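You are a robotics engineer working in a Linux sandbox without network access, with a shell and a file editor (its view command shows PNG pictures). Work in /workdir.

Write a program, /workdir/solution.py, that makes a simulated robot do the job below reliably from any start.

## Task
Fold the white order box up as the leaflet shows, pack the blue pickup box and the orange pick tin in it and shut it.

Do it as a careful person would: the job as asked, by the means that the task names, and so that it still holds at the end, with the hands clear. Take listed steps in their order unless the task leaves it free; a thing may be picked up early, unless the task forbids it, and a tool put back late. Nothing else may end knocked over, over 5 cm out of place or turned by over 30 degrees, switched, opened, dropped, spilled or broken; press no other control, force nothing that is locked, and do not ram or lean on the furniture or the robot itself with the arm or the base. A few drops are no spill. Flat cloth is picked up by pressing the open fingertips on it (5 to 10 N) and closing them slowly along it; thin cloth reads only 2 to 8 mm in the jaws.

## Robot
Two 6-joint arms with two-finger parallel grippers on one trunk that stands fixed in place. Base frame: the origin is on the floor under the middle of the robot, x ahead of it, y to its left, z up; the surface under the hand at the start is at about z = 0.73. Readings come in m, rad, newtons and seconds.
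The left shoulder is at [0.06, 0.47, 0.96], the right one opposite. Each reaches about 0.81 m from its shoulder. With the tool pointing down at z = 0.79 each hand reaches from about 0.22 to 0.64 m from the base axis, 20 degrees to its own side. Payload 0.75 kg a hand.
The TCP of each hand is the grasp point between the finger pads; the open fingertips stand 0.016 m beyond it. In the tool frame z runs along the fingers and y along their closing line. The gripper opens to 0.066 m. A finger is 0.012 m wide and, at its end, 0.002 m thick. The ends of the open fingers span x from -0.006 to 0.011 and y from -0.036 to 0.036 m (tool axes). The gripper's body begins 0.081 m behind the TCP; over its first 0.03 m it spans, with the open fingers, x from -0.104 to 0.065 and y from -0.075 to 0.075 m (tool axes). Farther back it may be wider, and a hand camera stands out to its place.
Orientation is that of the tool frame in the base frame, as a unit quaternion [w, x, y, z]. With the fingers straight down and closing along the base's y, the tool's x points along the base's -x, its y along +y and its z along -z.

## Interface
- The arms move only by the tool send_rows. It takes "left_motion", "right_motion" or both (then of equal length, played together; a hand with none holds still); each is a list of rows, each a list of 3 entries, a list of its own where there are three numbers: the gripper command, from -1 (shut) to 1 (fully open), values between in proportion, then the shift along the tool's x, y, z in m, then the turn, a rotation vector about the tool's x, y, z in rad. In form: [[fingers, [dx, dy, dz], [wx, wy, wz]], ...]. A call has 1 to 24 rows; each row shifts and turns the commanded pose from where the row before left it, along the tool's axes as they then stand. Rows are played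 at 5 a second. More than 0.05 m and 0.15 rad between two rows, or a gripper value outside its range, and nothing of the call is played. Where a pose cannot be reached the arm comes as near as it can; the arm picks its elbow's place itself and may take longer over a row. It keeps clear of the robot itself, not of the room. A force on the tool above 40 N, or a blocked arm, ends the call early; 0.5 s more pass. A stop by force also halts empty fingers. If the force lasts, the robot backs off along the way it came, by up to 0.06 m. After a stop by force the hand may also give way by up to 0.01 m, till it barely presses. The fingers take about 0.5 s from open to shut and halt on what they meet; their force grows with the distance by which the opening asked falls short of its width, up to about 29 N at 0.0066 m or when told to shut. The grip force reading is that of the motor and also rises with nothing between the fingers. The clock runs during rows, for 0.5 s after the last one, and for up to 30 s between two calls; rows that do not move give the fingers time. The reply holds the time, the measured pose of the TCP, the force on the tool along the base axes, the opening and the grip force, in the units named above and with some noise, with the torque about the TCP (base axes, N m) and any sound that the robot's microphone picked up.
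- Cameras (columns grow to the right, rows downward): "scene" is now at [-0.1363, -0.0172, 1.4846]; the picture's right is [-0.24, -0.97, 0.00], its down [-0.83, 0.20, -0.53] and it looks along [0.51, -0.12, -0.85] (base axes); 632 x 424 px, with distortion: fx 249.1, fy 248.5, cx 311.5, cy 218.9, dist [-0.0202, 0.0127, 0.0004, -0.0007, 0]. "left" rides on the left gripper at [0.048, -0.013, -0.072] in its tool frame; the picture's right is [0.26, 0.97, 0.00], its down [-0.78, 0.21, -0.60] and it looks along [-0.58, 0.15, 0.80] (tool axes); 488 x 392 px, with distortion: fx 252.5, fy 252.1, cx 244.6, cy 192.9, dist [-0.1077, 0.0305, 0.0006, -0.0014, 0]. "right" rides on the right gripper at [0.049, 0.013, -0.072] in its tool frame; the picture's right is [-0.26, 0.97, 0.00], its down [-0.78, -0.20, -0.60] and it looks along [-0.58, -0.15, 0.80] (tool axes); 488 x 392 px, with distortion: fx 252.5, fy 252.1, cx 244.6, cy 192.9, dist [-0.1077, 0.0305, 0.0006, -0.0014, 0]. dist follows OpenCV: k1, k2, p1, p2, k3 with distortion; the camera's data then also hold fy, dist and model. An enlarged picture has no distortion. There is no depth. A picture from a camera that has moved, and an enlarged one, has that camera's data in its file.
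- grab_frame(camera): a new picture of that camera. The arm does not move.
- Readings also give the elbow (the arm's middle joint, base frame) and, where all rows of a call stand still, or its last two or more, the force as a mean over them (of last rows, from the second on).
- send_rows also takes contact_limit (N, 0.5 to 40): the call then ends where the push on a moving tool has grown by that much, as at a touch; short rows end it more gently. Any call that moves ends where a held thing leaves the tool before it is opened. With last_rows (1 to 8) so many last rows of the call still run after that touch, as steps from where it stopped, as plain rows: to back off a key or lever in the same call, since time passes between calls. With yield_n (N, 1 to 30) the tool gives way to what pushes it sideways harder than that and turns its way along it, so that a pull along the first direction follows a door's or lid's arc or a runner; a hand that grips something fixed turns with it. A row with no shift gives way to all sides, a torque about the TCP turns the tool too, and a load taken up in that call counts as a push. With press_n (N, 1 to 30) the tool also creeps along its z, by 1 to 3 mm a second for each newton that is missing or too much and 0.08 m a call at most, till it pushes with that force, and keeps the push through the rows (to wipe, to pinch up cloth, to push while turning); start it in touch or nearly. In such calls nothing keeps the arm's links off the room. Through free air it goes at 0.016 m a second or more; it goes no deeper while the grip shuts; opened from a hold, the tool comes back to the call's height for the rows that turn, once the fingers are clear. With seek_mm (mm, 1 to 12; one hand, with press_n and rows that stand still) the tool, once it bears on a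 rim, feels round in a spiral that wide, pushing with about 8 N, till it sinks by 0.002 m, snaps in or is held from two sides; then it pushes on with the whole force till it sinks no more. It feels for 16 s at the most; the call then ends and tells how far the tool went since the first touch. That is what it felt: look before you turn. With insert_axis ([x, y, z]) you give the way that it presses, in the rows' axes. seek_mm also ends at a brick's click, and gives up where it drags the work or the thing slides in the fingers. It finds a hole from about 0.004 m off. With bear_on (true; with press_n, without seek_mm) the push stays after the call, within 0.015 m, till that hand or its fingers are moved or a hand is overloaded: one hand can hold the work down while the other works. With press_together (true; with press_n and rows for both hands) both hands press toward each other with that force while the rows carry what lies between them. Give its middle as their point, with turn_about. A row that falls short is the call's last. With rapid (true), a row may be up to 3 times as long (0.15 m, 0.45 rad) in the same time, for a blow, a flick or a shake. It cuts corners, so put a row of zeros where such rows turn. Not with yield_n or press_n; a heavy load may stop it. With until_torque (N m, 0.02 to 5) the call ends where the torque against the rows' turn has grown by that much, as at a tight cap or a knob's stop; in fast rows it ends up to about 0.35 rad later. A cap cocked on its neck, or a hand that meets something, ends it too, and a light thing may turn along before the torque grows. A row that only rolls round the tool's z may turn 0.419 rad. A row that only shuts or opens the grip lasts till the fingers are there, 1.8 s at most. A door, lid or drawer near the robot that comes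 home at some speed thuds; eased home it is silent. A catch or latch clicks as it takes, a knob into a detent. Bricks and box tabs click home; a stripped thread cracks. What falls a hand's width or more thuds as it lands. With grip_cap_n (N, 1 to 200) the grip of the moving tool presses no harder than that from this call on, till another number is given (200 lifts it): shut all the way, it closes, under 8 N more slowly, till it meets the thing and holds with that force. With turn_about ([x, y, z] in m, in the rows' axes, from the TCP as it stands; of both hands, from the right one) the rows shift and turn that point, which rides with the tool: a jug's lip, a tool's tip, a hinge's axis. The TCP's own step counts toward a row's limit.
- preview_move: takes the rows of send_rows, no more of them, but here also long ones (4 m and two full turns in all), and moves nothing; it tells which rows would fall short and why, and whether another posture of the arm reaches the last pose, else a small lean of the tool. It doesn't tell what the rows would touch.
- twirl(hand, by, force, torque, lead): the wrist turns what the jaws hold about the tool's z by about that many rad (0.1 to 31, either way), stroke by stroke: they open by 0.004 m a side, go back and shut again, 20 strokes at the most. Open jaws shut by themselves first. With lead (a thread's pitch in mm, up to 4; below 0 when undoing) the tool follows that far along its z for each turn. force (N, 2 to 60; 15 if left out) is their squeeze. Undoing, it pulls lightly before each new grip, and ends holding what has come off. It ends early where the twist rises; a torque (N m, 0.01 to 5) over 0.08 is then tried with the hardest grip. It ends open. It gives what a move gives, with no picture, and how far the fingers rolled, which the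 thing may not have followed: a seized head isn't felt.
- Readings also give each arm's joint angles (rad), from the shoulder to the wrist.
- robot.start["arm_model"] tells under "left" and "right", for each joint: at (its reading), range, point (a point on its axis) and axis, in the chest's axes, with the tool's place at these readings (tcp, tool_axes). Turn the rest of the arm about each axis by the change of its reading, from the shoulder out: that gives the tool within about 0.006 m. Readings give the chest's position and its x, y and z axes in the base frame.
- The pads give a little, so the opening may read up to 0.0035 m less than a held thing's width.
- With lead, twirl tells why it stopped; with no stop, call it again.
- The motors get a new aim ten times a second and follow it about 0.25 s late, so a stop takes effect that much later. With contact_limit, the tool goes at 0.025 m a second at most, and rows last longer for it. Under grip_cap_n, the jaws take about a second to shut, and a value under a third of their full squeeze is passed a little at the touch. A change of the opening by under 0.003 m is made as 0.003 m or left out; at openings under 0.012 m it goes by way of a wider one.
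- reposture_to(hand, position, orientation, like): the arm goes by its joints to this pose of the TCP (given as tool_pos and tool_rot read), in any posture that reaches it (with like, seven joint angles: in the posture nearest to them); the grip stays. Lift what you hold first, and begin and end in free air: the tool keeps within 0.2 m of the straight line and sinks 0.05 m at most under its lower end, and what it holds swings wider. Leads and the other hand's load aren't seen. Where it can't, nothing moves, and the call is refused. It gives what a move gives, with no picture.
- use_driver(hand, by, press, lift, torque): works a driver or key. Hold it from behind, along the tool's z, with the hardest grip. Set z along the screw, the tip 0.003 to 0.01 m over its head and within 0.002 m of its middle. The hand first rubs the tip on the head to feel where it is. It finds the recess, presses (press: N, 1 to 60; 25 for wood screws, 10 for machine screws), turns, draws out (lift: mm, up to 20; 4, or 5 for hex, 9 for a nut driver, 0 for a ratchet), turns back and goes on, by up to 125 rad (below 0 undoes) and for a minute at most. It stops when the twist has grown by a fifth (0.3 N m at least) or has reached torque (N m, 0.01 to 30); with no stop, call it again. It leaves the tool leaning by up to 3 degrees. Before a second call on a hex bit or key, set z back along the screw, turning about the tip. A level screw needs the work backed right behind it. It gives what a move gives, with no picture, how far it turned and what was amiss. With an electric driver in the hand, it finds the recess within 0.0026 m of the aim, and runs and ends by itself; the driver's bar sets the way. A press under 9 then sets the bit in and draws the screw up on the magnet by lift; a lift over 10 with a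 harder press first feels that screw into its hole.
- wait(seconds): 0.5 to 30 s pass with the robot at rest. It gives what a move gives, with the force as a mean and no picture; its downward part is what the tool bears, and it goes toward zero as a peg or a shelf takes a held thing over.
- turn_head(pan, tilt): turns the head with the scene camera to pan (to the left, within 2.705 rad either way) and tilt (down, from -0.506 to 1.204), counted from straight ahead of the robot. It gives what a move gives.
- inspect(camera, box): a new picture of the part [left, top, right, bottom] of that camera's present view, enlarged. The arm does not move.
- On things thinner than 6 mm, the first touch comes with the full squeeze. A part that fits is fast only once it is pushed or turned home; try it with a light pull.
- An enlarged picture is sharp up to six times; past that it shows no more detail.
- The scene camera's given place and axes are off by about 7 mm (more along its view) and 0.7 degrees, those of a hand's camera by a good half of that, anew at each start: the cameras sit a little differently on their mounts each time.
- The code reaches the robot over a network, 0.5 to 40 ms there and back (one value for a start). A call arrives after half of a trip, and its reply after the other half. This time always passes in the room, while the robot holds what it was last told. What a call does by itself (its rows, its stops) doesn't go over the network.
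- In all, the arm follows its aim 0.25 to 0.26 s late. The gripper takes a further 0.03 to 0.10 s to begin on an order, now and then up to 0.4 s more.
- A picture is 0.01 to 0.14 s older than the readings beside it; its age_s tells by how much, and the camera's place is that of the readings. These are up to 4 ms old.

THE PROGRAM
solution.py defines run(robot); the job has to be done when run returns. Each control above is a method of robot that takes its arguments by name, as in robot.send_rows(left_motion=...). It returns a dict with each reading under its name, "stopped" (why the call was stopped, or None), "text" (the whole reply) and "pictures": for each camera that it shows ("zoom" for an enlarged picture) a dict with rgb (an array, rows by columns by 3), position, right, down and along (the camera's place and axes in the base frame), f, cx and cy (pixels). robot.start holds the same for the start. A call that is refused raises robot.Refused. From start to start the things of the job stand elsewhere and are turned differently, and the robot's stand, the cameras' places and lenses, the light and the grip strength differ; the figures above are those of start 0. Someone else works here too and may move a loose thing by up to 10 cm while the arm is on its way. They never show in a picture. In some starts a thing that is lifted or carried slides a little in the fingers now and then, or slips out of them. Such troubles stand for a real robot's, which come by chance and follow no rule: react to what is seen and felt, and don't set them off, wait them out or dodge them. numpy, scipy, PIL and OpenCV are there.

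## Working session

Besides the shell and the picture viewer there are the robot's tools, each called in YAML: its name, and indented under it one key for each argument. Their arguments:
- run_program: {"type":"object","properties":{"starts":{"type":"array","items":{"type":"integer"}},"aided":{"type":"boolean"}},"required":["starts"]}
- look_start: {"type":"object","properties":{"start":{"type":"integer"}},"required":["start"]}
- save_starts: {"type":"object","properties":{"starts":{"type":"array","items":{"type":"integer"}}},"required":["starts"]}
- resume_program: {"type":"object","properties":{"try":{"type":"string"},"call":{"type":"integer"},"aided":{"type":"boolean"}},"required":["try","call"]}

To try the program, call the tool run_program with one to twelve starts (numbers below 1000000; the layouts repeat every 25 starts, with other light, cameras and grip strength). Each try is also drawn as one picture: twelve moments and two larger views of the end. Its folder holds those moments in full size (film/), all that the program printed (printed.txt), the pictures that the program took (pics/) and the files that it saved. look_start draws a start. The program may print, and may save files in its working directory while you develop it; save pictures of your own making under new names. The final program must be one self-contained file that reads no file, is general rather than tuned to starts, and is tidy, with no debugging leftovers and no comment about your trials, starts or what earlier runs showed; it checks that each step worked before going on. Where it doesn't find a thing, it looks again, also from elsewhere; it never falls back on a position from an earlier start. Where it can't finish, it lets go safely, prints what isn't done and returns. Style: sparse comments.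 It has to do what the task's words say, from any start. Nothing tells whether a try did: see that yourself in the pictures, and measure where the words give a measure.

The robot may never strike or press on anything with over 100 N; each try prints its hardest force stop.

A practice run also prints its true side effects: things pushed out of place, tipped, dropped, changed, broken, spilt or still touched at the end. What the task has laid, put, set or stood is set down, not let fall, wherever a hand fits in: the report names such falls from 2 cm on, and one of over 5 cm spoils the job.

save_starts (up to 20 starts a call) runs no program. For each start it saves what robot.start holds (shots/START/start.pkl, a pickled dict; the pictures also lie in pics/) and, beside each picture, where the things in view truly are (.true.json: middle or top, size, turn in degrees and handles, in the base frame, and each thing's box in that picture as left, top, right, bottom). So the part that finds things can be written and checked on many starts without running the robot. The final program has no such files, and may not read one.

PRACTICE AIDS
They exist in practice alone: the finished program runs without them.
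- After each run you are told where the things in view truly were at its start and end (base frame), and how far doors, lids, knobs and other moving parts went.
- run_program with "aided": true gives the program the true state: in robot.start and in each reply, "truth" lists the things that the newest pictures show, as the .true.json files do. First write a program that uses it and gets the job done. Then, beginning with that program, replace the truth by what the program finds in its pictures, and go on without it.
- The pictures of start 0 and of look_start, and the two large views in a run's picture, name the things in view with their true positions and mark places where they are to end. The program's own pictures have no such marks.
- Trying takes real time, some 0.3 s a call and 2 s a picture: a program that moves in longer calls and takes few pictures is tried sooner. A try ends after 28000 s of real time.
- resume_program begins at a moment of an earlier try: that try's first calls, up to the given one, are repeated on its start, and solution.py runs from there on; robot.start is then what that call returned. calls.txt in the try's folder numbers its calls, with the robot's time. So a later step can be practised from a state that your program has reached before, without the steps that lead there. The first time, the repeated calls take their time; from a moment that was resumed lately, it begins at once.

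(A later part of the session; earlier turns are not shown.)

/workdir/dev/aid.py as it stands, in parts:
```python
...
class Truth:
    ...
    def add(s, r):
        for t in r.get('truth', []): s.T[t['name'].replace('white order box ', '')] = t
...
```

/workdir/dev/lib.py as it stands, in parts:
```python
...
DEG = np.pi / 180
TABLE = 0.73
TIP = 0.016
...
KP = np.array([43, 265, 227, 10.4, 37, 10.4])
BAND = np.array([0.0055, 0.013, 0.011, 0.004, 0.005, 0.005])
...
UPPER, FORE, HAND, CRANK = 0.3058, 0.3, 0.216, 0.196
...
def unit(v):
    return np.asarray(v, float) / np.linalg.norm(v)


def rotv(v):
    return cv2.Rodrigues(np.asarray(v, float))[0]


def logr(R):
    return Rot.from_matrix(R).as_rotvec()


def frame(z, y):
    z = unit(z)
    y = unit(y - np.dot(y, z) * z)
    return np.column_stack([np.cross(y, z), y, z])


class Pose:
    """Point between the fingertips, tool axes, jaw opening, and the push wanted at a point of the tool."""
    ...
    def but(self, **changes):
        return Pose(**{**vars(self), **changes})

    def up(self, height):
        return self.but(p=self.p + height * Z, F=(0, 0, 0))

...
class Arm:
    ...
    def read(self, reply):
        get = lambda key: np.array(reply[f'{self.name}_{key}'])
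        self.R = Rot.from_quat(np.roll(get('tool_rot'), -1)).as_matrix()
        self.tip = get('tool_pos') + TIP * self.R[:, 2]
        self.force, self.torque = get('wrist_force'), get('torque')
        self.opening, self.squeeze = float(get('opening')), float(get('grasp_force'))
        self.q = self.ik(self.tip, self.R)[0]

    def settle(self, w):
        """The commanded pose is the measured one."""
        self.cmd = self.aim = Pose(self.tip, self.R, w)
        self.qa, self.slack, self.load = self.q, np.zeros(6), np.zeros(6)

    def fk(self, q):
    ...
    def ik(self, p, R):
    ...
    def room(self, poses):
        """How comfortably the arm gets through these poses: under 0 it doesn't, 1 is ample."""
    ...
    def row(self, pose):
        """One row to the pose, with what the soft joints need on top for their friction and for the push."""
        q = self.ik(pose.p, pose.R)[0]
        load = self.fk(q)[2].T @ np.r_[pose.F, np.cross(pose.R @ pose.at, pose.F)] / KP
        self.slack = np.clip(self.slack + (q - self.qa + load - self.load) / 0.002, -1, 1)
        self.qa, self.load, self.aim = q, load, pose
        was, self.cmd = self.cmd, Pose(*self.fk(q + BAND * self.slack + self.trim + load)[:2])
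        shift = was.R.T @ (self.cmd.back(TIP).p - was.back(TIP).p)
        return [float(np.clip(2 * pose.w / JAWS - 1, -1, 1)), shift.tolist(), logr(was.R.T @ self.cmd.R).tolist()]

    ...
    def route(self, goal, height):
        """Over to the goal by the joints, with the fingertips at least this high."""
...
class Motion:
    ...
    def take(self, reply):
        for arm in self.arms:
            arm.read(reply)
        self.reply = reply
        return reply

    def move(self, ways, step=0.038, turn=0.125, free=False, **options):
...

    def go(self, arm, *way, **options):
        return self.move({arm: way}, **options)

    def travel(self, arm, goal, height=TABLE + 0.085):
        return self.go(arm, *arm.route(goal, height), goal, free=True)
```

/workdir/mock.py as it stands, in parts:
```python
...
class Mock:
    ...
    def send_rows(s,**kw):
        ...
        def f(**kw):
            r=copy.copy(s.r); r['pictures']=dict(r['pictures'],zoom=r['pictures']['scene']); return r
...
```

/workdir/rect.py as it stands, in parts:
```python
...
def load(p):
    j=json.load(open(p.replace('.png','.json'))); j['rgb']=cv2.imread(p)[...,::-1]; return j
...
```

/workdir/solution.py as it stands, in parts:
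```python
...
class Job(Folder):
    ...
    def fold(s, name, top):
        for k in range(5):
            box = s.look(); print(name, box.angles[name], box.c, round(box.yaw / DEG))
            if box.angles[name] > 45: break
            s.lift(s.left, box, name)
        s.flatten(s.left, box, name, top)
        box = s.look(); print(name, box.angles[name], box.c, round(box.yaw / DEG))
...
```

View /workdir/start0/pics/000_scene.png

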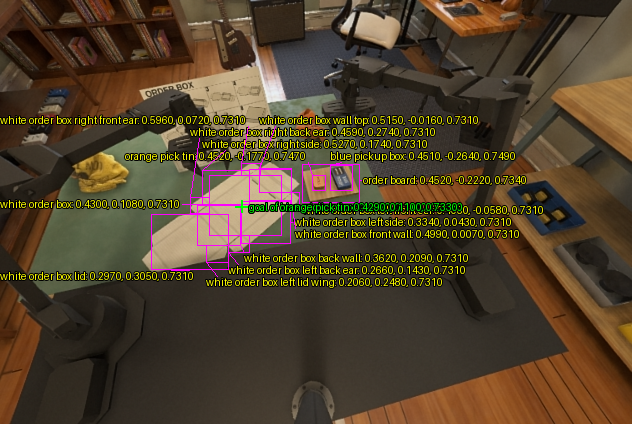

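View /workdir/runs/023_start10/film.png

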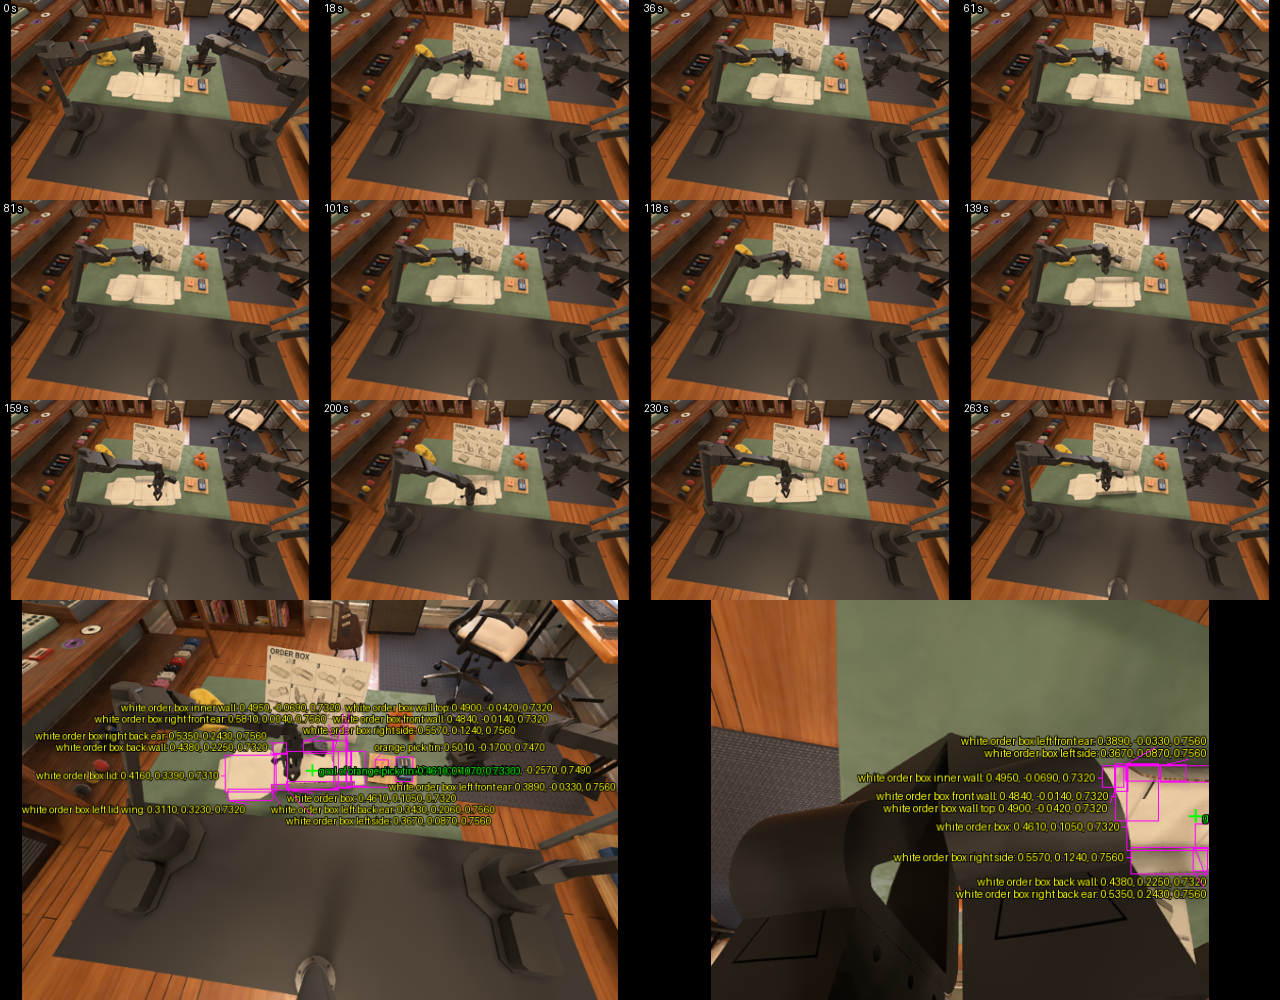

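```bash
cd /workdir && head -30 runs/023_start10/calls.txt; tail -3 runs/023_start10/calls.txt
cp dev/fold.py dev/fold_old.py
python - <<'E'
import re
s=open('dev/lib.py').read()
s=s.replace("self.qa, self.slack, self.load = self.q, np.zeros(6), np.zeros(6)","self.qa, self.slack, self.load, self.bias = self.q, np.zeros(6), np.zeros(6), np.zeros(6)")
s=s.replace("Pose(*self.fk(q + BAND * self.slack + self.trim + load)[:2])","Pose(*self.fk(q + BAND * self.slack + self.trim + load + self.bias)[:2])")
s=s.replace("""    def go(self, arm""","""    def track(self, ways, chunk=2, **options):
        \"\"\"Follow the ways in short calls, leaning harder where the work holds a hand back.\"\"\"
        for first in range(0, max(map(len, ways.values())), chunk):
            if not self.move({arm: way[first:first + chunk] or way[-1:] for arm, way in ways.items()}, **options):
                return False
            for arm in ways:
                arm.bias = np.clip(arm.bias + 0.6 * (arm.qa - arm.q), -EFFORT / KP, EFFORT / KP)
            yield first

    def go(self, arm""")
s=s.replace("LOW = ","EFFORT = np.array([3, 3, 3, 0.8, 1.2, 0.3])\nLOW = ",1)
open('dev/lib.py','w').write(s)
E
cat > dev/fold.py <<'E'
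MM = 0.001
# name: middle of the crease, way out from it, width, length (mm, box frame)
FLAPS = {'left side': ((-91.5, 0), (-1, 0), 50.3, 190), 'right side': ((91.5, 0), (1, 0), 50.3, 190),
         'lid flap': ((0, 328), (0, 1), 42, 166), 'front wall': ((0, -98.3), (0, -1), 103.7, 183)}


def sin(degrees):
    return np.sin(degrees * DEG)


def cos(degrees):
    return np.cos(degrees * DEG)


def moment(angle, rest=0.0):
    """What a crease of 190 mm takes to hold at this angle (N mm)."""
    return 4.0 * max(0, min(angle - rest, 0.4 * angle + 8))


class Box:
    def __init__(self, c, yaw, angles=None):
        self.c, self.yaw, self.B = np.array([c[0], c[1], TABLE]), yaw, rotv(Z * yaw)
        self.angles = dict(angles or {})

    def at(self, u, v, z=0.0):
        return self.c + self.B @ np.array([u, v, z]) * MM


class Crease:
    """A crease that lies on the table, and a hand set to it: tilted outward and leaning toward its shoulder."""

    def __init__(self, box, name, arm, along=0.0, lean=30, tilt=12):
        (u, v), out, self.width, self.length = FLAPS[name]
        self.n = box.B @ np.array([*out, 0.0])
        self.a = np.cross(Z, self.n)
        self.a *= np.sign(self.a @ (arm.shoulder - box.at(u, v)))
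        self.o = box.at(u, v) + self.a * along * MM
        self.across = cos(tilt) * self.n - sin(tilt) * Z
        back = cos(lean) * (cos(tilt) * Z + sin(tilt) * self.n) + sin(lean) * self.a
        self.flip = np.sign(frame(-back, self.across)[:, 0] @ self.a)
        self.R = frame(-back, self.flip * self.across)
        self.corner, self.slope = 5 * sin(lean), tilt + 5

    def tip(self, out, z, w, push=(0, 0)):
        """The outer fingertip so far outside the crease and above the table."""
        p = self.o + (self.n * out + Z * (z + self.corner)) * MM - self.across * w / 2
        return Pose(p, self.R, w, push[0] * self.n + push[1] * Z, self.flip * Y * w / 2)

    def bend(self, angle, depth, w, rest=0.0, squeeze=0.0):
        """The finger holds the flap at this angle, its tip so far past the flap's edge."""
        along, normal = np.array([cos(angle), sin(angle)]), np.array([-sin(angle), cos(angle)])
        slope = min(self.slope, 90 - angle)
        tip = self.width * along - 1.5 * normal + [0, 1.5] - depth * np.array([sin(slope), cos(slope)])
        lever = self.width - depth * (slope < self.slope)
        return self.tip(tip[0], max(tip[1], 0), w, moment(angle, rest) * self.length / 190 / lever * normal - squeeze * along)

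    def felt(self, arm):
        """Where the outer fingertip is: outside the crease and above the table."""
        d = (arm.tip + arm.R @ (self.flip * Y) * arm.opening / 2 - self.o) / MM
        return np.array([d @ self.n, d[2] - self.corner])


class Folder(Motion):
    def finger(self, arm, p, least=0, reach=0.565):
        """Shut fingers set on a point, leaning toward their shoulder as far as the reach asks."""
        out = unit((p - arm.shoulder) * [1, 1, 0])
        for lean in np.arange(least, 60, 2) * DEG:
            z = out * np.sin(lean) - Z * np.cos(lean)
            if np.linalg.norm(p - HAND * z - arm.shoulder) < reach:
                break
        return Pose(p + Z * 0.005 * np.sin(lean), frame(z, np.cross(Z, out)), 0.0)

    def shift(self, box, goal, spots):
        """Slide the blank to the goal under two fingers."""
        stages = [Box(box.c + (goal.c - box.c) * t, box.yaw + (goal.yaw - box.yaw) * t) for t in np.linspace(0, 1, 4)]
        ways = {}
        for arm, choice in zip(self.arms, spots):
            tracks = [[self.finger(arm, b.at(u, v, 3)) for b in stages] for u, v in choice]
            ways[arm] = max(tracks, key=lambda way: min(arm.room(way), 0.3))
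        self.move({arm: arm.route(way[0].up(0.015), TABLE + 0.1) for arm, way in ways.items()}, free=True)
        self.move({arm: [way[0]] + [p.but(F=-9 * Z) for p in way + way[-1:] * 2] + [way[-1], way[-1].up(0.015)]
                   for arm, way in ways.items()}, step=0.012)
        self.move({arm: [way[-1].up(0.08)] for arm, way in ways.items()})
E
cat > dev/job.py <<'E'
class Job(Folder):
    def __init__(s, robot):
        super().__init__(robot); s.T = Truth(s)
    def look(s, cam='scene'):
        c, B = s.T.look(cam)
        return Box(c, logr(B)[2], {k: v['now'] for k, v in s.T.T.items() if 'now' in v})
    def park(s, arm):
        s.travel(arm, s.finger(arm, np.array([0.33, -0.33 if arm is s.right else 0.47, 0.93])), 0.86)
    def zoom(s, box, v=0, size=150):
        pic = s.robot.start['pictures'].get('scene') or s.scene
        d = box.at(0, v, 20) - pic['position']; z = d @ pic['along']
        x, y = pic['cx'] + pic['f'] * (d @ pic['right']) / z, pic['cy'] + pic['f'] * (d @ pic['down']) / z
        s.T.add(s.robot.inspect(camera='scene', box=[int(x - size / 2), int(y - size / 3), int(x + size / 2), int(y + size / 3)]))
E
cat > mk.sh <<'E'
cat dev/lib.py dev/fold.py dev/aid.py dev/job.py "$@" > solution.py
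E
cat > dev/g1.py <<'E'
def run(robot):
    j = Job(robot); box = j.look()
    j.shift(box, Box((0.425, 0.11), 0), ([(0, 230), (30, 170), (40, 120)], [(0, -170), (-40, -170), (0, -125)]))
    box = j.look()
    names = {j.left: 'right side', j.right: 'left side'}
    cs = {arm: Crease(box, n, arm, 15) for arm, n in names.items()}
    def say(tag):
        b = j.look()
        print(tag, *[f"| {b.angles[names[a]]} {c.felt(a).round(1)} F{np.round([a.force @ c.n, a.force[2]]).astype(int)}" for a, c in cs.items()], b.c[:2], round(b.yaw / DEG))
    def both(f, **k): return j.move({a: f(c) for a, c in cs.items()}, **k)
    W, w = 50.3, 0.05
    for a, c in cs.items(): print(a.room([c.tip(W + 9, 0, w)]), a.room([c.bend(160, 15, 0.03)]))
    j.move({a: a.route(c.tip(W + 8, 15, w), TABLE + 0.06) + [c.tip(W + 8, 15, w)] for a, c in cs.items()}, free=True); say('hover')
    both(lambda c: [c.tip(W + 8, 0, w), c.tip(W + 8, 0, w, (0, -5))], step=0.005); say('down')
    both(lambda c: [c.tip(W + 4, 0, w, (-3, -4)), c.tip(W, 0, w, (-6, -4)), c.tip(W, 0, w, (-8, -3))]); say('slide')
    both(lambda c: [c.tip(W, 0, w, (-8, -2)), c.tip(W, 0, w, (-8, -1))]); say('slide2')
    for t in (10, 25, 45):
        both(lambda c: [c.bend(a, 0, w, squeeze=8) for a in np.linspace(t - 10, t, 3)[1:]]); say(t)
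    both(lambda c: [c.bend(30, 0, w, squeeze=4), c.bend(15, 0, w, 15), c.tip(W + 10, 10, w)]); say('free')
    rest = min(j.T[n] for n in names.values())
    if rest < 4: return
    w = 0.032
    both(lambda c: [c.tip(W + 8, 1, w), c.bend(rest, 15, w, rest)], step=0.005); say('under')
    angles = np.linspace(rest + 8, 158, 16)
    for k in j.track({a: [c.bend(t, 15, w, rest, 4 * cos(min(t, 90))) for t in angles] for a, c in cs.items()}): say(round(angles[k + 1]))
    j.zoom(box)
    for a in cs: a.bias = a.bias * 0
    both(lambda c: [c.bend(t, 15, w, 86) for t in np.linspace(150, 80, 6)] + [c.tip(14, 70, w)]); say('end')
    j.zoom(box)
E
sh mk.sh dev/g1.py; python mock.py 10 | cut -c1-150 | head -30
```

```text
1 0.1 s grab_frame
2 0.1 s preview_move
3 3.2 s send_rows
4 3.3 s preview_move
5 7.4 s send_rows
6 7.5 s preview_move
7 8.4 s send_rows
8 8.5 s preview_move
9 11.6 s send_rows
10 11.6 s grab_frame
11 11.7 s preview_move
12 15.0 s send_rows
13 15.1 s preview_move
14 16.2 s send_rows
15 16.2 s preview_move
16 18.0 s send_rows
17 18.0 s preview_move
18 19.0 s send_rows
19 19.0 s preview_move
20 19.9 s send_rows
21 20.0 s preview_move
22 20.9 s send_rows
23 20.9 s preview_move
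24 21.9 s send_rows
25 21.9 s preview_move
26 28.3 s send_rows
27 28.3 s preview_move
28 30.1 s send_rows
29 30.2 s preview_move
30 31.5 s send_rows
259 260.5 s preview_move
260 262.8 s send_rows
261 262.8 s grab_frame
-0.2456701630861904 0.9294681876090255
0.30689360484322803 0.5366330573865399
hover | 0.0 [59.4 21.6] F[ 1 -1] | 0.0 [58.8 15.7] F[0 1] [0.447 0.115] 2
down | 0.0 [ 55.9 -19.1] F[ 1 -1] | 0.0 [ 64.6 -16.6] F[0 1] [0.447 0.115] 2
slide | 0.0 [ 9.9 -0.2] F[ 1 -1] | 0.0 [-23.1  14.2] F[0 1] [0.447 0.115] 2
slide2 | 0.0 [14.7 10.1] F[ 1 -1] | 0.0 [-24.7  22.7] F[0 1] [0.447 0.115] 2
10 | 0.0 [10.4 14.7] F[ 1 -1] | 0.0 [-23.   27.7] F[0 1] [0.447 0.115] 2
25 | 0.0 [ 8.8 23.2] F[ 1 -1] | 0.0 [-26.4  39.7] F[0 1] [0.447 0.115] 2
45 | 0.0 [ 2.3 32.5] F[ 1 -1] | 0.0 [-29.4  48.4] F[0 1] [0.447 0.115] 2
free | 0.0 [64.5 11.8] F[ 1 -1] | 0.0 [59.4 21.3] F[0 1] [0.447 0.115] 2
```

```bash
cd /workdir && sed -i 's/Box((0.425, 0.11), 0)/Box((0.41, 0.11), 0)/' dev/g1.py && sh mk.sh dev/g1.py
```

```text
(no output)
```

run_program:
  starts: [10]
  aided: true

```text
start 10: the program ran to its end; ended at 21 s after 32 calls; force stops 0; side effects: none; picture: runs/024_start10/film.png
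truly, at the start (base frame, m): white order box middle [0.447, 0.113, 0.731], turned 2.0 degrees; blue pickup box middle [0.499, -0.257, 0.749], turned -179.0 degrees; white order box inside top [0.447, 0.115, 0.733], turned 2.0 degrees; orange pick tin middle [0.501, -0.17, 0.747], turned 173.0 degrees; white order box left side middle [0.33, 0.109, 0.731], turned to 0.0 degrees (shut 90.0, open 0.0); white order box inner wall middle [0.453, -0.065, 0.731], turned to 0.0 degrees (shut 90.0, open 0.0); order board middle [0.5, -0.215, 0.734], turned 178.0 degrees; white order box wall top middle [0.452, -0.037, 0.731], turned to -0.0 degrees (shut 90.0, open 0.0); white order box left front ear middle [0.335, -0.013, 0.731], turned to -0.0 degrees (shut 90.0, open 0.0); white order box left back ear middle [0.326, 0.23, 0.731], turned to 0.0 degrees (shut 90.0, open 0.0); white order box front wall middle [0.451, -0.009, 0.731], turned to -0.0 degrees (shut 90.0, open 0.0); white order box back wall middle [0.443, 0.235, 0.731], turned to -0.0 degrees (shut 90.0, open 0.0); white order box right front ear middle [0.568, -0.005, 0.731], turned to -0.0 degrees (shut 90.0, open 0.0); white order box left lid wing middle [0.332, 0.351, 0.731], turned to 0.0 degrees (shut 90.0, open 0.0); white order box right side middle [0.564, 0.117, 0.731], turned to 0.0 degrees (shut 90.0, open 0.0); white order box lid middle [0.438, 0.351, 0.731], turned to 0.0 degrees (shut 90.0, open 0.0)
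truly, at the end (base frame, m): white order box middle [0.425, 0.109, 0.732], turned 3.0 degrees; blue pickup box middle [0.499, -0.257, 0.749], turned -179.0 degrees; white order box inside top [0.425, 0.111, 0.733], turned 3.0 degrees; orange pick tin middle [0.501, -0.17, 0.747], turned 173.0 degrees; white order box right side middle [0.541, 0.116, 0.732], turned to -0.0 degrees (shut 90.0, open 0.0); white order box left side middle [0.308, 0.102, 0.732], turned to 0.0 degrees (shut 90.0, open 0.0); white order box right back ear middle [0.534, 0.237, 0.732], turned to -0.0 degrees (shut 90.0, open 0.0); white order box left front ear middle [0.316, -0.02, 0.732], turned to 0.6 degrees (shut 90.0, open 0.0); white order box right front ear middle [0.548, -0.006, 0.732], turned to 0.2 degrees (shut 90.0, open 0.0); white order box left back ear middle [0.302, 0.223, 0.732], turned to 0.0 degrees (shut 90.0, open 0.0); white order box back wall middle [0.418, 0.231, 0.732], turned to -0.1 degrees (shut 90.0, open 0.0); white order box front wall middle [0.432, -0.012, 0.732], turned to 0.1 degrees (shut 90.0, open 0.0); white order box wall top middle [0.434, -0.041, 0.732], turned to 0.2 degrees (shut 90.0, open 0.0); order box leaflet middle [0.756, 0.132, 0.863], turned -100.0 degrees; white order box inner wall middle [0.435, -0.069, 0.732], turned to 0.2 degrees (shut 90.0, open 0.0); white order box right lid wing middle [0.517, 0.357, 0.732], turned to 0.0 degrees (shut 90.0, open 0.0)
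truly, parts that move: white order box left side turns from 90 (shut) to 0 (open) degrees: 0 at the start, 0 to 0 on the way, 0 at the end; white order box inner wall turns from 90 (shut) to 0 (open) degrees: 0 at the start, 0 to 0.2 on the way, 0.2 at the end; white order box wall top turns from 90 (shut) to 0 (open) degrees: -0 at the start, -0 to 0.2 on the way, 0.2 at the end; white order box left front ear turns from 90 (shut) to 0 (open) degrees: -0 at the start, -0 to 0.6 on the way, 0.6 at the end; white order box left back ear turns from 90 (shut) to 0 (open) degrees: 0 at the start, 0 to 0 on the way, 0 at the end; white order box front wall turns from 90 (shut) to 0 (open) degrees: -0 at the start, -0 to 0.1 on the way, 0.1 at the end; white order box back wall turns from 90 (shut) to 0 (open) degrees: -0 at the start, -0.3 to -0 on the way, -0.1 at the end; white order box right front ear turns from 90 (shut) to 0 (open) degrees: -0 at the start, -0 to 0.2 on the way, 0.2 at the end
0.19741681297611832 1.0
-0.10477388714590363 0.5845615046405728
hover | 0.0 [57.9 14.7] F[-6  4] | 0.0 [52.7 21.7] F[3 3] [0.418 0.108] 1
down | 0.0 [57.6 -1.1] F[10 10] | 0.0 [56.3  1.7] F[-3  6] [0.418 0.108] 1
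slide | 0.0 [49.6 -1. ] F[27 -4] | -0.0 [51.5  1.7] F[22  3] [0.42  0.111] 3
slide2 | 0.0 [51.1  2.2] F[13 -3] | -0.0 [50.8  1.8] F[18 -1] [0.421 0.11 ] 3
10 | 0.0 [50.4  8.3] F[19 -6] | -0.0 [51.   1.6] F[11 -8] [0.421 0.109] 3
25 | 0.0 [48.1 18.7] F[29 -4] | -0.0 [51.7  9.3] F[ 14 -10] [0.419 0.109] 4
45 | 0.0 [43.8 30.1] F[31 -4] | -0.0 [51.6 12.5] F[ 20 -10] [0.417 0.11 ] 7
free | -0.0 [60.2  6.7] F[-17   4] | 0.0 [59.  11.5] F[-7 -7] [0.425 0.111] 4
```

```bash
cd /workdir && python - <<'E'
s=open('dev/fold.py').read()
a=s.index("class Crease:"); b=s.index("class Folder")
s=s[:a]+'''class Crease:
    """A crease that lies on the table, and a hand set to it that leans toward its shoulder."""

    def __init__(self, box, name, arm, along=0.0, lean=30):
        (u, v), out, self.width, self.length = FLAPS[name]
        self.n = box.B @ np.array([*out, 0.0])
        self.a = np.cross(Z, self.n)
        self.a *= np.sign(self.a @ (arm.shoulder - box.at(u, v)))
        self.o = box.at(u, v) + self.a * along * MM
        self.flip = np.sign(np.cross(Z, self.n) @ self.a)
        self.lean, self.corner = lean, 5 * sin(lean)

    def tip(self, out, z, w, push=(0, 0), tilt=12):
        """The outer fingertip so far outside the crease and above the table; a tilt raises the inner one."""
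        across = cos(tilt) * self.n - sin(tilt) * Z
        back = cos(self.lean) * (cos(tilt) * Z + sin(tilt) * self.n) + sin(self.lean) * self.a
        p = self.o + (self.n * out + Z * (z + self.corner)) * MM - across * w / 2
        return Pose(p, frame(-back, self.flip * across), w, push[0] * self.n + push[1] * Z, self.flip * Y * w / 2)

    def bend(self, angle, depth, w, rest=0.0, squeeze=0.0, tilt=12):
        """The finger holds the flap at this angle, its tip so far past the flap's edge."""
        along, normal = np.array([cos(angle), sin(angle)]), np.array([-sin(angle), cos(angle)])
        slope = min(tilt + 5, 90 - angle)
        tip = self.width * along - 1.5 * normal + [0, 1.5] - depth * np.array([sin(slope), cos(slope)])
        lever = self.width - depth * (slope < tilt + 5)
        push = moment(angle, rest) * self.length / 190 / lever * normal - squeeze * along
        return self.tip(tip[0], max(tip[1], 0), w, push, tilt)

    def felt(self, arm):
        """Where the outer fingertip is: outside the crease and above the table."""
        d = (arm.tip + arm.R @ (self.flip * Y) * arm.opening / 2 - self.o) / MM
        return np.array([d @ self.n, d[2] - self.corner])


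'''+s[b:]
open('dev/fold.py','w').write(s)
s=open('dev/job.py').read()
s=s.replace("c, B = s.T.look(cam)\n","c, B = s.T.look(cam); s.z = s.T.T['inside']['top'][2]\n")
open('dev/job.py','w').write(s)
E
cat > dev/g1.py <<'E'
def run(robot):
    j = Job(robot); box = j.look()
    j.shift(box, Box((0.41, 0.11), 0), ([(0, 230), (30, 170), (40, 120)], [(0, -170), (-40, -170), (0, -125)]))
    box = j.look()
    names = {j.left: 'right side', j.right: 'left side'}
    cs = {arm: Crease(box, n, arm, 15) for arm, n in names.items()}
    def say(tag):
        b = j.look()
        print(tag, *[f"| {b.angles[names[a]]} {c.felt(a).round(1)} F{np.round([a.force @ c.n, a.force[2]]).astype(int)}" for a, c in cs.items()], b.c[:2], j.z, round(b.yaw / DEG))
    def both(f, **k): return j.move({a: f(c) for a, c in cs.items()}, **k)
    W, w = 50.3, 0.066
    j.move({a: a.route(c.tip(W + 8, 15, w), TABLE + 0.06) + [c.tip(W + 8, 15, w)] for a, c in cs.items()}, free=True); say('hover')
    both(lambda c: [c.tip(W + 8, 0, w), c.tip(W + 8, 0, w, (0, -5))], step=0.005); say('down')
    both(lambda c: [c.tip(W + 4, 0, w, (-3, -4)), c.tip(W, 0, w, (-6, -4)), c.tip(W, 0, w, (-8, -3))]); say('slide')
    for t, tilt in ((8, 4), (16, -3), (24, -9), (35, -9), (45, -5)):
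        both(lambda c: [c.bend(t, 0, w, squeeze=8, tilt=tilt)], turn=0.05); say(t)
    both(lambda c: [c.bend(30, 0, w, squeeze=4, tilt=0), c.bend(15, 0, w, 15, tilt=8), c.tip(W + 10, 10, w)]); say('free')
    rest = min(j.T[n] for n in names.values())
    if rest < 4: return
    w = 0.032
    both(lambda c: [c.tip(W + 8, 1, w), c.bend(rest, 15, w, rest)], step=0.005); say('under')
    angles = np.linspace(rest + 8, 158, 16)
    for k in j.track({a: [c.bend(t, 15, w, rest, 4 * cos(min(t, 90))) for t in angles] for a, c in cs.items()}): say(round(angles[k + 1]))
    j.zoom(box)
    for a in cs: a.bias = a.bias * 0
    both(lambda c: [c.bend(t, 15, w, 86) for t in np.linspace(150, 80, 6)] + [c.tip(14, 70, w)]); say('end')
    j.zoom(box)
E
sh mk.sh dev/g1.py; python mock.py 10 | cut -c1-150 | head -3
```

```text
hover | 0.0 [59.7 21.7] F[ 1 -1] | 0.0 [59.3 14.9] F[0 1] [0.447 0.115] 0.733 2
down | 0.0 [ 54.9 -18.9] F[ 1 -1] | 0.0 [ 64.4 -16.6] F[0 1] [0.447 0.115] 0.733 2
slide | 0.0 [ 9.2 -0.9] F[ 1 -1] | 0.0 [-23.9  13.7] F[0 1] [0.447 0.115] 0.733 2
```

run_program:
  starts: [10]
  aided: true

```text
start 10: the program ran to its end; ended at 23 s after 35 calls; force stops 0; side effects: none; picture: runs/025_start10/film.png
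truly, at the start (base frame, m): white order box middle [0.447, 0.113, 0.731], turned 2.0 degrees; blue pickup box middle [0.499, -0.257, 0.749], turned -179.0 degrees; white order box inside top [0.447, 0.115, 0.733], turned 2.0 degrees; orange pick tin middle [0.501, -0.17, 0.747], turned 173.0 degrees; white order box left side middle [0.33, 0.109, 0.731], turned to 0.0 degrees (shut 90.0, open 0.0); white order box inner wall middle [0.453, -0.065, 0.731], turned to 0.0 degrees (shut 90.0, open 0.0); order board middle [0.5, -0.215, 0.734], turned 178.0 degrees; white order box wall top middle [0.452, -0.037, 0.731], turned to -0.0 degrees (shut 90.0, open 0.0); white order box left front ear middle [0.335, -0.013, 0.731], turned to -0.0 degrees (shut 90.0, open 0.0); white order box left back ear middle [0.326, 0.23, 0.731], turned to 0.0 degrees (shut 90.0, open 0.0); white order box front wall middle [0.451, -0.009, 0.731], turned to -0.0 degrees (shut 90.0, open 0.0); white order box back wall middle [0.443, 0.235, 0.731], turned to -0.0 degrees (shut 90.0, open 0.0); white order box right front ear middle [0.568, -0.005, 0.731], turned to -0.0 degrees (shut 90.0, open 0.0); white order box left lid wing middle [0.332, 0.351, 0.731], turned to 0.0 degrees (shut 90.0, open 0.0); white order box right side middle [0.564, 0.117, 0.731], turned to 0.0 degrees (shut 90.0, open 0.0); white order box lid middle [0.438, 0.351, 0.731], turned to 0.0 degrees (shut 90.0, open 0.0)
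truly, at the end (base frame, m): white order box middle [0.416, 0.107, 0.732], turned 6.0 degrees; blue pickup box middle [0.499, -0.257, 0.749], turned -179.0 degrees; white order box inside top [0.415, 0.109, 0.733], turned 6.0 degrees; orange pick tin middle [0.501, -0.17, 0.747], turned 173.0 degrees; white order box left side middle [0.299, 0.096, 0.732], turned to 0.9 degrees (shut 90.0, open 0.0); white order box right side middle [0.532, 0.119, 0.732], turned to 0.0 degrees (shut 90.0, open 0.0); white order box left front ear middle [0.312, -0.026, 0.732], turned to 0.0 degrees (shut 90.0, open 0.0); white order box right back ear middle [0.519, 0.24, 0.732], turned to 0.5 degrees (shut 90.0, open 0.0); white order box right front ear middle [0.544, -0.003, 0.732], turned to 0.5 degrees (shut 90.0, open 0.0); white order box left back ear middle [0.288, 0.216, 0.732], turned to 0.3 degrees (shut 90.0, open 0.0); white order box front wall middle [0.428, -0.014, 0.732], turned to 0.1 degrees (shut 90.0, open 0.0); white order box back wall middle [0.403, 0.229, 0.731], turned to -0.0 degrees (shut 90.0, open 0.0); white order box wall top middle [0.43, -0.042, 0.732], turned to -0.0 degrees (shut 90.0, open 0.0); white order box inner wall middle [0.433, -0.07, 0.732], turned to 0.0 degrees (shut 90.0, open 0.0); order box leaflet middle [0.756, 0.132, 0.863], turned -100.0 degrees; white order box right lid wing middle [0.498, 0.358, 0.732], turned to 0.2 degrees (shut 90.0, open 0.0)
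truly, parts that move: white order box left side turns from 90 (shut) to 0 (open) degrees: 0 at the start, 0 to 0.9 on the way, 0.9 at the end; white order box inner wall turns from 90 (shut) to 0 (open) degrees: 0 at the start, 0 to 0 on the way, 0 at the end; white order box wall top turns from 90 (shut) to 0 (open) degrees: -0 at the start, -0 to -0 on the way, -0 at the end; white order box left front ear turns from 90 (shut) to 0 (open) degrees: -0 at the start, -0 to -0 on the way, 0 at the end; white order box left back ear turns from 90 (shut) to 0 (open) degrees: 0 at the start, 0 to 0.3 on the way, 0.3 at the end; white order box front wall turns from 90 (shut) to 0 (open) degrees: -0 at the start, -0 to 0.1 on the way, 0.1 at the end; white order box back wall turns from 90 (shut) to 0 (open) degrees: -0 at the start, -0.2 to -0 on the way, -0 at the end; white order box right front ear turns from 90 (shut) to 0 (open) degrees: -0 at the start, -0 to 0.5 on the way, 0.5 at the end
hover | 0.0 [57.  12.2] F[-16   5] | 0.0 [54.6 20.5] F[2 4] [0.421 0.107] 0.733 1
down | 0.0 [58.9 -0.8] F[9 8] | 0.0 [57.3  1.7] F[-2  6] [0.421 0.107] 0.733 1
slide | 0.0 [48.6 -0.9] F[21 -4] | -0.0 [53.2  1.7] F[24  4] [0.422 0.109] 0.733 2
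8 | 0.0 [56.2  9.1] F[28 -5] | -0.0 [41.3  1.8] F[24  4] [0.432 0.109] 0.738 5
16 | -0.0 [3.5 2.9] F[12 -5] | 0.9 [-28.4  17.7] F[9 5] [0.414 0.107] 0.733 5
24 | 0.0 [5.8 8.7] F[11 -5] | 0.9 [-23.3  20.2] F[10  4] [0.416 0.109] 0.733 6
35 | 0.0 [ 1.5 11.4] F[10 -7] | 0.9 [-26.2  24.4] F[-1 -5] [0.415 0.109] 0.733 6
45 | 0.0 [-2.1 18.9] F[-1 -7] | 0.9 [-26.4  26.6] F[-11  -7] [0.415 0.109] 0.733 6
free | 0.0 [61.5  9.2] F[-17   3] | 0.9 [60.5 10.3] F[-7 -7] [0.415 0.109] 0.733 6
```

```bash
cd /workdir && cat > dev/id1.py <<'E'
import pickle
def run(robot):
    j = Job(robot); rng = np.random.default_rng(0); log = []
    spots = [((0.55, 0.13), (0.28, -0.05)), ((0.30, 0.2), (0.45, -0.15)), ((0.42, 0.35), (0.35, -0.35)), ((0.45, 0.2), (0.5, -0.05))]
    def raw(qs, n):
        call = {}
        for arm, q in qs.items():
            q0 = arm.ik(arm.cmd.p, arm.cmd.R)[0]; rows = []
            for t in np.linspace(0, 1, n + 1)[1:]:
                was, arm.cmd = arm.cmd, Pose(*arm.fk(q0 + (q - q0) * t)[:2])
                rows.append([1.0, (was.R.T @ (arm.cmd.back(TIP).p - was.back(TIP).p)).tolist(), logr(was.R.T @ arm.cmd.R).tolist()])
            call[arm.name + '_motion'] = rows
        r = j.take(robot.send_rows(**call))
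        return r
    def rec(qs, r, tag):
        log.append(dict(tag=tag, t=r['time_s'], text=r['text'][:200], **{a.name: dict(cmd=qs[a], q=a.q, raw=r[a.name + '_joint angles'], F=a.force, M=a.torque) for a in j.arms}))
    for spot in spots:
        poses = {a: j.finger(a, np.array([*s, 0.87]), 25, 0.53) for a, s in zip(j.arms, spot)}
        poses = {a: p.but(R=p.R @ rotv(Z * 0.5 * a.side)) for a, p in poses.items()}
        poses = {a: p.but(R=rotv(Z * 0.6 * a.side) @ p.R) for a, p in poses.items()}
        j.move({a: a.route(p, 0.86) for a, p in poses.items()})
        base = {a: a.ik(p.p, p.R)[0] for a, p in poses.items()}
        for k in range(14):
            size = 0.05 if k < 10 else 0.015
            qs = {a: base[a] + rng.choice([-1, 1], 6) * rng.uniform(0.4, 1, 6) * size * [1, 0.7, 0.7, 1.6, 1, 1] for a in j.arms}
            rec(qs, raw(qs, 4), 'move'); rec(qs, j.take(robot.wait(seconds=0.5)), 'w1'); rec(qs, j.take(robot.wait(seconds=1.5)), 'w2')
        for a in j.arms: a.aim = a.cmd
    pickle.dump(log, open('log.pkl', 'wb'))
E
sh mk.sh dev/id1.py; sed -i 's/^runpy/Mock.dummy=1\nrunpy/' mock.py; python - <<'E'
import pickle
s=pickle.load(open('/workdir/shots/10/start.pkl','rb')); print(s.keys()); print(s['text'][:1500])
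E
python mock.py 10 | head
```

```text
dict_keys(['stopped', 'text', 'time_s', 'left_tool_pos', 'left_tool_rot', 'left_wrist_force', 'left_torque', 'left_opening', 'left_grasp_force', 'left_joint angles', 'left_elbow', 'right_tool_pos', 'right_tool_rot', 'right_wrist_force', 'right_torque', 'right_opening', 'right_grasp_force', 'right_joint angles', 'right_elbow', 'chest position', 'chest axes', 'head pan, tilt', 'pictures', 'arm_model'])
time_s: 0.0
left_tool_pos: [0.3332, 0.1176, 0.9882]
left_tool_rot: [-0.007, 0.001, 1.0, 0.009]
left_wrist_force: [0.9, -0.1, -0.8]
left_torque: [-0.01, -0.02, 0.0]
left_opening: 0.066
left_grasp_force: 0.0
left_joint angles: [0.911, 0.326, 0.0, 1.368, 0.0, 1.47, 0.908]
left_elbow: [0.1542, 0.349, 1.2252]
right_tool_pos: [0.3893, -0.1487, 0.97]
right_tool_rot: [-0.008, -0.002, 1.0, -0.008]
right_wrist_force: [-0.4, 1.3, 1.0]
right_torque: [-0.01, 0.02, -0.01]
right_opening: 0.066
right_grasp_force: 0.0
right_joint angles: [0.773, 0.386, 0.0, 1.337, 0.0, 1.442, 0.77]
right_elbow: [0.1801, -0.3531, 1.2152]
chest position: [-0.0001, 0.0002, 0.96]
chest axes: [[1.0, -0.0002, 0.0], [0.0002, 1.0, 0.0], [0.0, 0.0, 1.0]]
head pan, tilt: [0.133, 1.042]
```

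run_program:
  starts: [10,3,7]

```text
start 10: the program ran to its end; ended at 260 s after 176 calls; force stops 0; side effects: none; picture: runs/026_start10/film.png
truly, at the start (base frame, m): white order box middle [0.447, 0.113, 0.731], turned 2.0 degrees; blue pickup box middle [0.499, -0.257, 0.749], turned -179.0 degrees; white order box inside top [0.447, 0.115, 0.733], turned 2.0 degrees; orange pick tin middle [0.501, -0.17, 0.747], turned 173.0 degrees; white order box left side middle [0.33, 0.109, 0.731], turned to 0.0 degrees (shut 90.0, open 0.0); white order box inner wall middle [0.453, -0.065, 0.731], turned to 0.0 degrees (shut 90.0, open 0.0); order board middle [0.5, -0.215, 0.734], turned 178.0 degrees; white order box wall top middle [0.452, -0.037, 0.731], turned to -0.0 degrees (shut 90.0, open 0.0); white order box left front ear middle [0.335, -0.013, 0.731], turned to -0.0 degrees (shut 90.0, open 0.0); white order box left back ear middle [0.326, 0.23, 0.731], turned to 0.0 degrees (shut 90.0, open 0.0); white order box front wall middle [0.451, -0.009, 0.731], turned to -0.0 degrees (shut 90.0, open 0.0); white order box back wall middle [0.443, 0.235, 0.731], turned to -0.0 degrees (shut 90.0, open 0.0); white order box right front ear middle [0.568, -0.005, 0.731], turned to -0.0 degrees (shut 90.0, open 0.0); white order box left lid wing middle [0.332, 0.351, 0.731], turned to 0.0 degrees (shut 90.0, open 0.0); white order box right side middle [0.564, 0.117, 0.731], turned to 0.0 degrees (shut 90.0, open 0.0); white order box lid middle [0.438, 0.351, 0.731], turned to 0.0 degrees (shut 90.0, open 0.0)
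truly, at the end (base frame, m): white order box middle [0.447, 0.113, 0.731], turned 2.0 degrees; blue pickup box middle [0.499, -0.257, 0.749], turned -179.0 degrees; white order box inside top [0.447, 0.115, 0.733], turned 2.0 degrees; orange pick tin middle [0.501, -0.17, 0.747], turned 173.0 degrees; white order box inner wall middle [0.453, -0.065, 0.731], turned to 0.0 degrees (shut 90.0, open 0.0); white order box back wall middle [0.443, 0.235, 0.731], turned to -0.0 degrees (shut 90.0, open 0.0); white order box wall top middle [0.452, -0.037, 0.731], turned to -0.0 degrees (shut 90.0, open 0.0); white order box front wall middle [0.451, -0.009, 0.731], turned to -0.0 degrees (shut 90.0, open 0.0); white order box right front ear middle [0.568, -0.005, 0.731], turned to -0.0 degrees (shut 90.0, open 0.0); white order box right back ear middle [0.559, 0.238, 0.731], turned to 0.0 degrees (shut 90.0, open 0.0); white order box left back ear middle [0.326, 0.23, 0.731], turned to 0.0 degrees (shut 90.0, open 0.0); order board middle [0.5, -0.215, 0.734], turned 178.0 degrees; white order box lid middle [0.438, 0.351, 0.731], turned to 0.0 degrees (shut 90.0, open 0.0); white order box right side middle [0.564, 0.117, 0.731], turned to 0.0 degrees (shut 90.0, open 0.0); white order box left side middle [0.33, 0.109, 0.731], turned to 0.0 degrees (shut 90.0, open 0.0); white order box left front ear middle [0.335, -0.013, 0.731], turned to -0.0 degrees (shut 90.0, open 0.0)
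truly, parts that move: white order box left side turns from 90 (shut) to 0 (open) degrees: 0 at the start, 0 to 0 on the way, 0 at the end; white order box inner wall turns from 90 (shut) to 0 (open) degrees: 0 at the start, 0 to 0 on the way, 0 at the end; white order box wall top turns from 90 (shut) to 0 (open) degrees: -0 at the start, -0 to -0 on the way, -0 at the end; white order box left front ear turns from 90 (shut) to 0 (open) degrees: -0 at the start, -0 to -0 on the way, -0 at the end; white order box left back ear turns from 90 (shut) to 0 (open) degrees: 0 at the start, 0 to 0 on the way, 0 at the end; white order box front wall turns from 90 (shut) to 0 (open) degrees: -0 at the start, -0 to -0 on the way, -0 at the end; white order box back wall turns from 90 (shut) to 0 (open) degrees: -0 at the start, -0 to -0 on the way, -0 at the end; white order box right front ear turns from 90 (shut) to 0 (open) degrees: -0 at the start, -0 to -0 on the way, -0 at the end

start 3: the program ran to its end; ended at 257 s after 176 calls; force stops 0; side effects: none; picture: runs/026_start3/film.png
truly, at the start (base frame, m): white order box middle [0.342, 0.038, 0.731], turned -3.0 degrees; blue pickup box middle [0.376, -0.282, 0.749], turned -42.0 degrees; white order box inside top [0.342, 0.04, 0.733], turned -3.0 degrees; orange pick tin middle [0.314, -0.343, 0.747], turned -50.0 degrees; order board middle [0.346, -0.311, 0.734], turned -45.0 degrees; white order box left side middle [0.225, 0.044, 0.731], turned to 0.0 degrees (shut 90.0, open 0.0); white order box back wall middle [0.348, 0.16, 0.731], turned to -0.0 degrees (shut 90.0, open 0.0); white order box left back ear middle [0.232, 0.165, 0.731], turned to 0.0 degrees (shut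 90.0, open 0.0); white order box front wall middle [0.336, -0.083, 0.731], turned to -0.0 degrees (shut 90.0, open 0.0); white order box left front ear middle [0.219, -0.078, 0.731], turned to -0.0 degrees (shut 90.0, open 0.0); white order box wall top middle [0.334, -0.112, 0.731], turned to -0.0 degrees (shut 90.0, open 0.0); white order box right side middle [0.458, 0.032, 0.731], turned to 0.0 degrees (shut 90.0, open 0.0); white order box inner wall middle [0.333, -0.139, 0.731], turned to 0.0 degrees (shut 90.0, open 0.0); white order box right back ear middle [0.464, 0.153, 0.731], turned to 0.0 degrees (shut 90.0, open 0.0); white order box right front ear middle [0.452, -0.09, 0.731], turned to -0.0 degrees (shut 90.0, open 0.0); white order box lid middle [0.354, 0.276, 0.731], turned to 0.0 degrees (shut 90.0, open 0.0)
truly, at the end (base frame, m): white order box middle [0.342, 0.038, 0.731], turned -3.0 degrees; blue pickup box middle [0.376, -0.282, 0.749], turned -42.0 degrees; white order box inside top [0.342, 0.04, 0.733], turned -3.0 degrees; orange pick tin middle [0.314, -0.343, 0.747], turned -50.0 degrees; white order box right front ear middle [0.452, -0.09, 0.731], turned to -0.0 degrees (shut 90.0, open 0.0); white order box right back ear middle [0.464, 0.153, 0.731], turned to 0.0 degrees (shut 90.0, open 0.0); white order box right lid wing middle [0.461, 0.274, 0.731], turned to 0.0 degrees (shut 90.0, open 0.0); white order box right side middle [0.458, 0.032, 0.731], turned to 0.0 degrees (shut 90.0, open 0.0); white order box back wall middle [0.348, 0.16, 0.731], turned to -0.0 degrees (shut 90.0, open 0.0); white order box lid middle [0.354, 0.276, 0.731], turned to 0.0 degrees (shut 90.0, open 0.0); white order box front wall middle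 [0.336, -0.083, 0.731], turned to -0.0 degrees (shut 90.0, open 0.0); white order box wall top middle [0.334, -0.112, 0.731], turned to -0.0 degrees (shut 90.0, open 0.0); order box leaflet middle [0.714, 0.009, 0.863], turned -86.0 degrees; white order box inner wall middle [0.333, -0.139, 0.731], turned to 0.0 degrees (shut 90.0, open 0.0); white order box lid flap middle [0.36, 0.388, 0.731], turned to 0.0 degrees (shut 90.0, open 0.0); white order box left lid wing middle [0.248, 0.285, 0.731], turned to 0.0 degrees (shut 90.0, open 0.0)
truly, parts that move: white order box left side turns from 90 (shut) to 0 (open) degrees: 0 at the start, 0 to 0 on the way, 0 at the end; white order box back wall turns from 90 (shut) to 0 (open) degrees: -0 at the start, -0 to -0 on the way, -0 at the end; white order box left back ear turns from 90 (shut) to 0 (open) degrees: 0 at the start, 0 to 0 on the way, 0 at the end; white order box front wall turns from 90 (shut) to 0 (open) degrees: -0 at the start, -0 to -0 on the way, -0 at the end; white order box left front ear turns from 90 (shut) to 0 (open) degrees: -0 at the start, -0 to -0 on the way, -0 at the end; white order box wall top turns from 90 (shut) to 0 (open) degrees: -0 at the start, -0 to -0 on the way, -0 at the end; white order box right side turns from 90 (shut) to 0 (open) degrees: 0 at the start, 0 to 0 on the way, 0 at the end; white order box inner wall turns from 90 (shut) to 0 (open) degrees: 0 at the start, 0 to 0 on the way, 0 at the end

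start 7: the program ran to its end; ended at 255 s after 176 calls; force stops 0; side effects: none; picture: runs/026_start7/film.png
truly, at the start (base frame, m): white order box middle [0.397, 0.139, 0.731], turned -2.0 degrees; blue pickup box middle [0.502, -0.225, 0.749], turned 17.0 degrees; white order box inside top [0.397, 0.141, 0.733], turned -2.0 degrees; orange pick tin middle [0.523, -0.309, 0.747], turned 9.0 degrees; white order box inner wall middle [0.39, -0.039, 0.731], turned to 0.0 degrees (shut 90.0, open 0.0); white order box left side middle [0.28, 0.144, 0.731], turned to 0.0 degrees (shut 90.0, open 0.0); order board middle [0.512, -0.265, 0.734], turned 14.0 degrees; white order box wall top middle [0.391, -0.011, 0.731], turned to -0.0 degrees (shut 90.0, open 0.0); white order box front wall middle [0.392, 0.017, 0.731], turned to -0.0 degrees (shut 90.0, open 0.0); white order box left front ear middle [0.276, 0.021, 0.731], turned to -0.0 degrees (shut 90.0, open 0.0); white order box left back ear middle [0.285, 0.265, 0.731], turned to 0.0 degrees (shut 90.0, open 0.0); white order box back wall middle [0.401, 0.261, 0.731], turned to -0.0 degrees (shut 90.0, open 0.0); white order box right side middle [0.513, 0.135, 0.731], turned to 0.0 degrees (shut 90.0, open 0.0); white order box right front ear middle [0.509, 0.012, 0.731], turned to -0.0 degrees (shut 90.0, open 0.0); white order box right back ear middle [0.518, 0.256, 0.731], turned to 0.0 degrees (shut 90.0, open 0.0); white order box lid middle [0.406, 0.377, 0.731], turned to 0.0 degrees (shut 90.0, open 0.0)
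truly, at the end (base frame, m): white order box middle [0.397, 0.139, 0.731], turned -2.0 degrees; blue pickup box middle [0.502, -0.225, 0.749], turned 17.0 degrees; white order box inside top [0.397, 0.141, 0.733], turned -2.0 degrees; orange pick tin middle [0.523, -0.309, 0.747], turned 9.0 degrees; white order box right front ear middle [0.509, 0.012, 0.731], turned to -0.0 degrees (shut 90.0, open 0.0); white order box back wall middle [0.401, 0.261, 0.731], turned to -0.0 degrees (shut 90.0, open 0.0); white order box right back ear middle [0.518, 0.256, 0.731], turned to 0.0 degrees (shut 90.0, open 0.0); white order box right side middle [0.513, 0.135, 0.731], turned to 0.0 degrees (shut 90.0, open 0.0); white order box inner wall middle [0.39, -0.039, 0.731], turned to 0.0 degrees (shut 90.0, open 0.0); white order box wall top middle [0.391, -0.011, 0.731], turned to -0.0 degrees (shut 90.0, open 0.0); white order box front wall middle [0.392, 0.017, 0.731], turned to -0.0 degrees (shut 90.0, open 0.0); white order box left back ear middle [0.285, 0.265, 0.731], turned to 0.0 degrees (shut 90.0, open 0.0); white order box lid middle [0.406, 0.377, 0.731], turned to 0.0 degrees (shut 90.0, open 0.0); white order box left side middle [0.28, 0.144, 0.731], turned to 0.0 degrees (shut 90.0, open 0.0); white order box right lid wing middle [0.512, 0.377, 0.731], turned to 0.0 degrees (shut 90.0, open 0.0); order board middle [0.512, -0.265, 0.734], turned 14.0 degrees
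truly, parts that move: white order box inner wall turns from 90 (shut) to 0 (open) degrees: 0 at the start, 0 to 0 on the way, 0 at the end; white order box left side turns from 90 (shut) to 0 (open) degrees: 0 at the start, 0 to 0 on the way, 0 at the end; white order box wall top turns from 90 (shut) to 0 (open) degrees: -0 at the start, -0 to -0 on the way, -0 at the end; white order box front wall turns from 90 (shut) to 0 (open) degrees: -0 at the start, -0 to -0 on the way, -0 at the end; white order box left front ear turns from 90 (shut) to 0 (open) degrees: -0 at the start, -0 to -0 on the way, -0 at the end; white order box left back ear turns from 90 (shut) to 0 (open) degrees: 0 at the start, 0 to 0 on the way, 0 at the end; white order box back wall turns from 90 (shut) to 0 (open) degrees: -0 at the start, -0 to -0 on the way, -0 at the end; white order box right side turns from 90 (shut) to 0 (open) degrees: 0 at the start, 0 to 0 on the way, 0 at the end
```

```bash
ls /workdir/runs | tail -3
```

```text
026_start10
026_start3
026_start7
```

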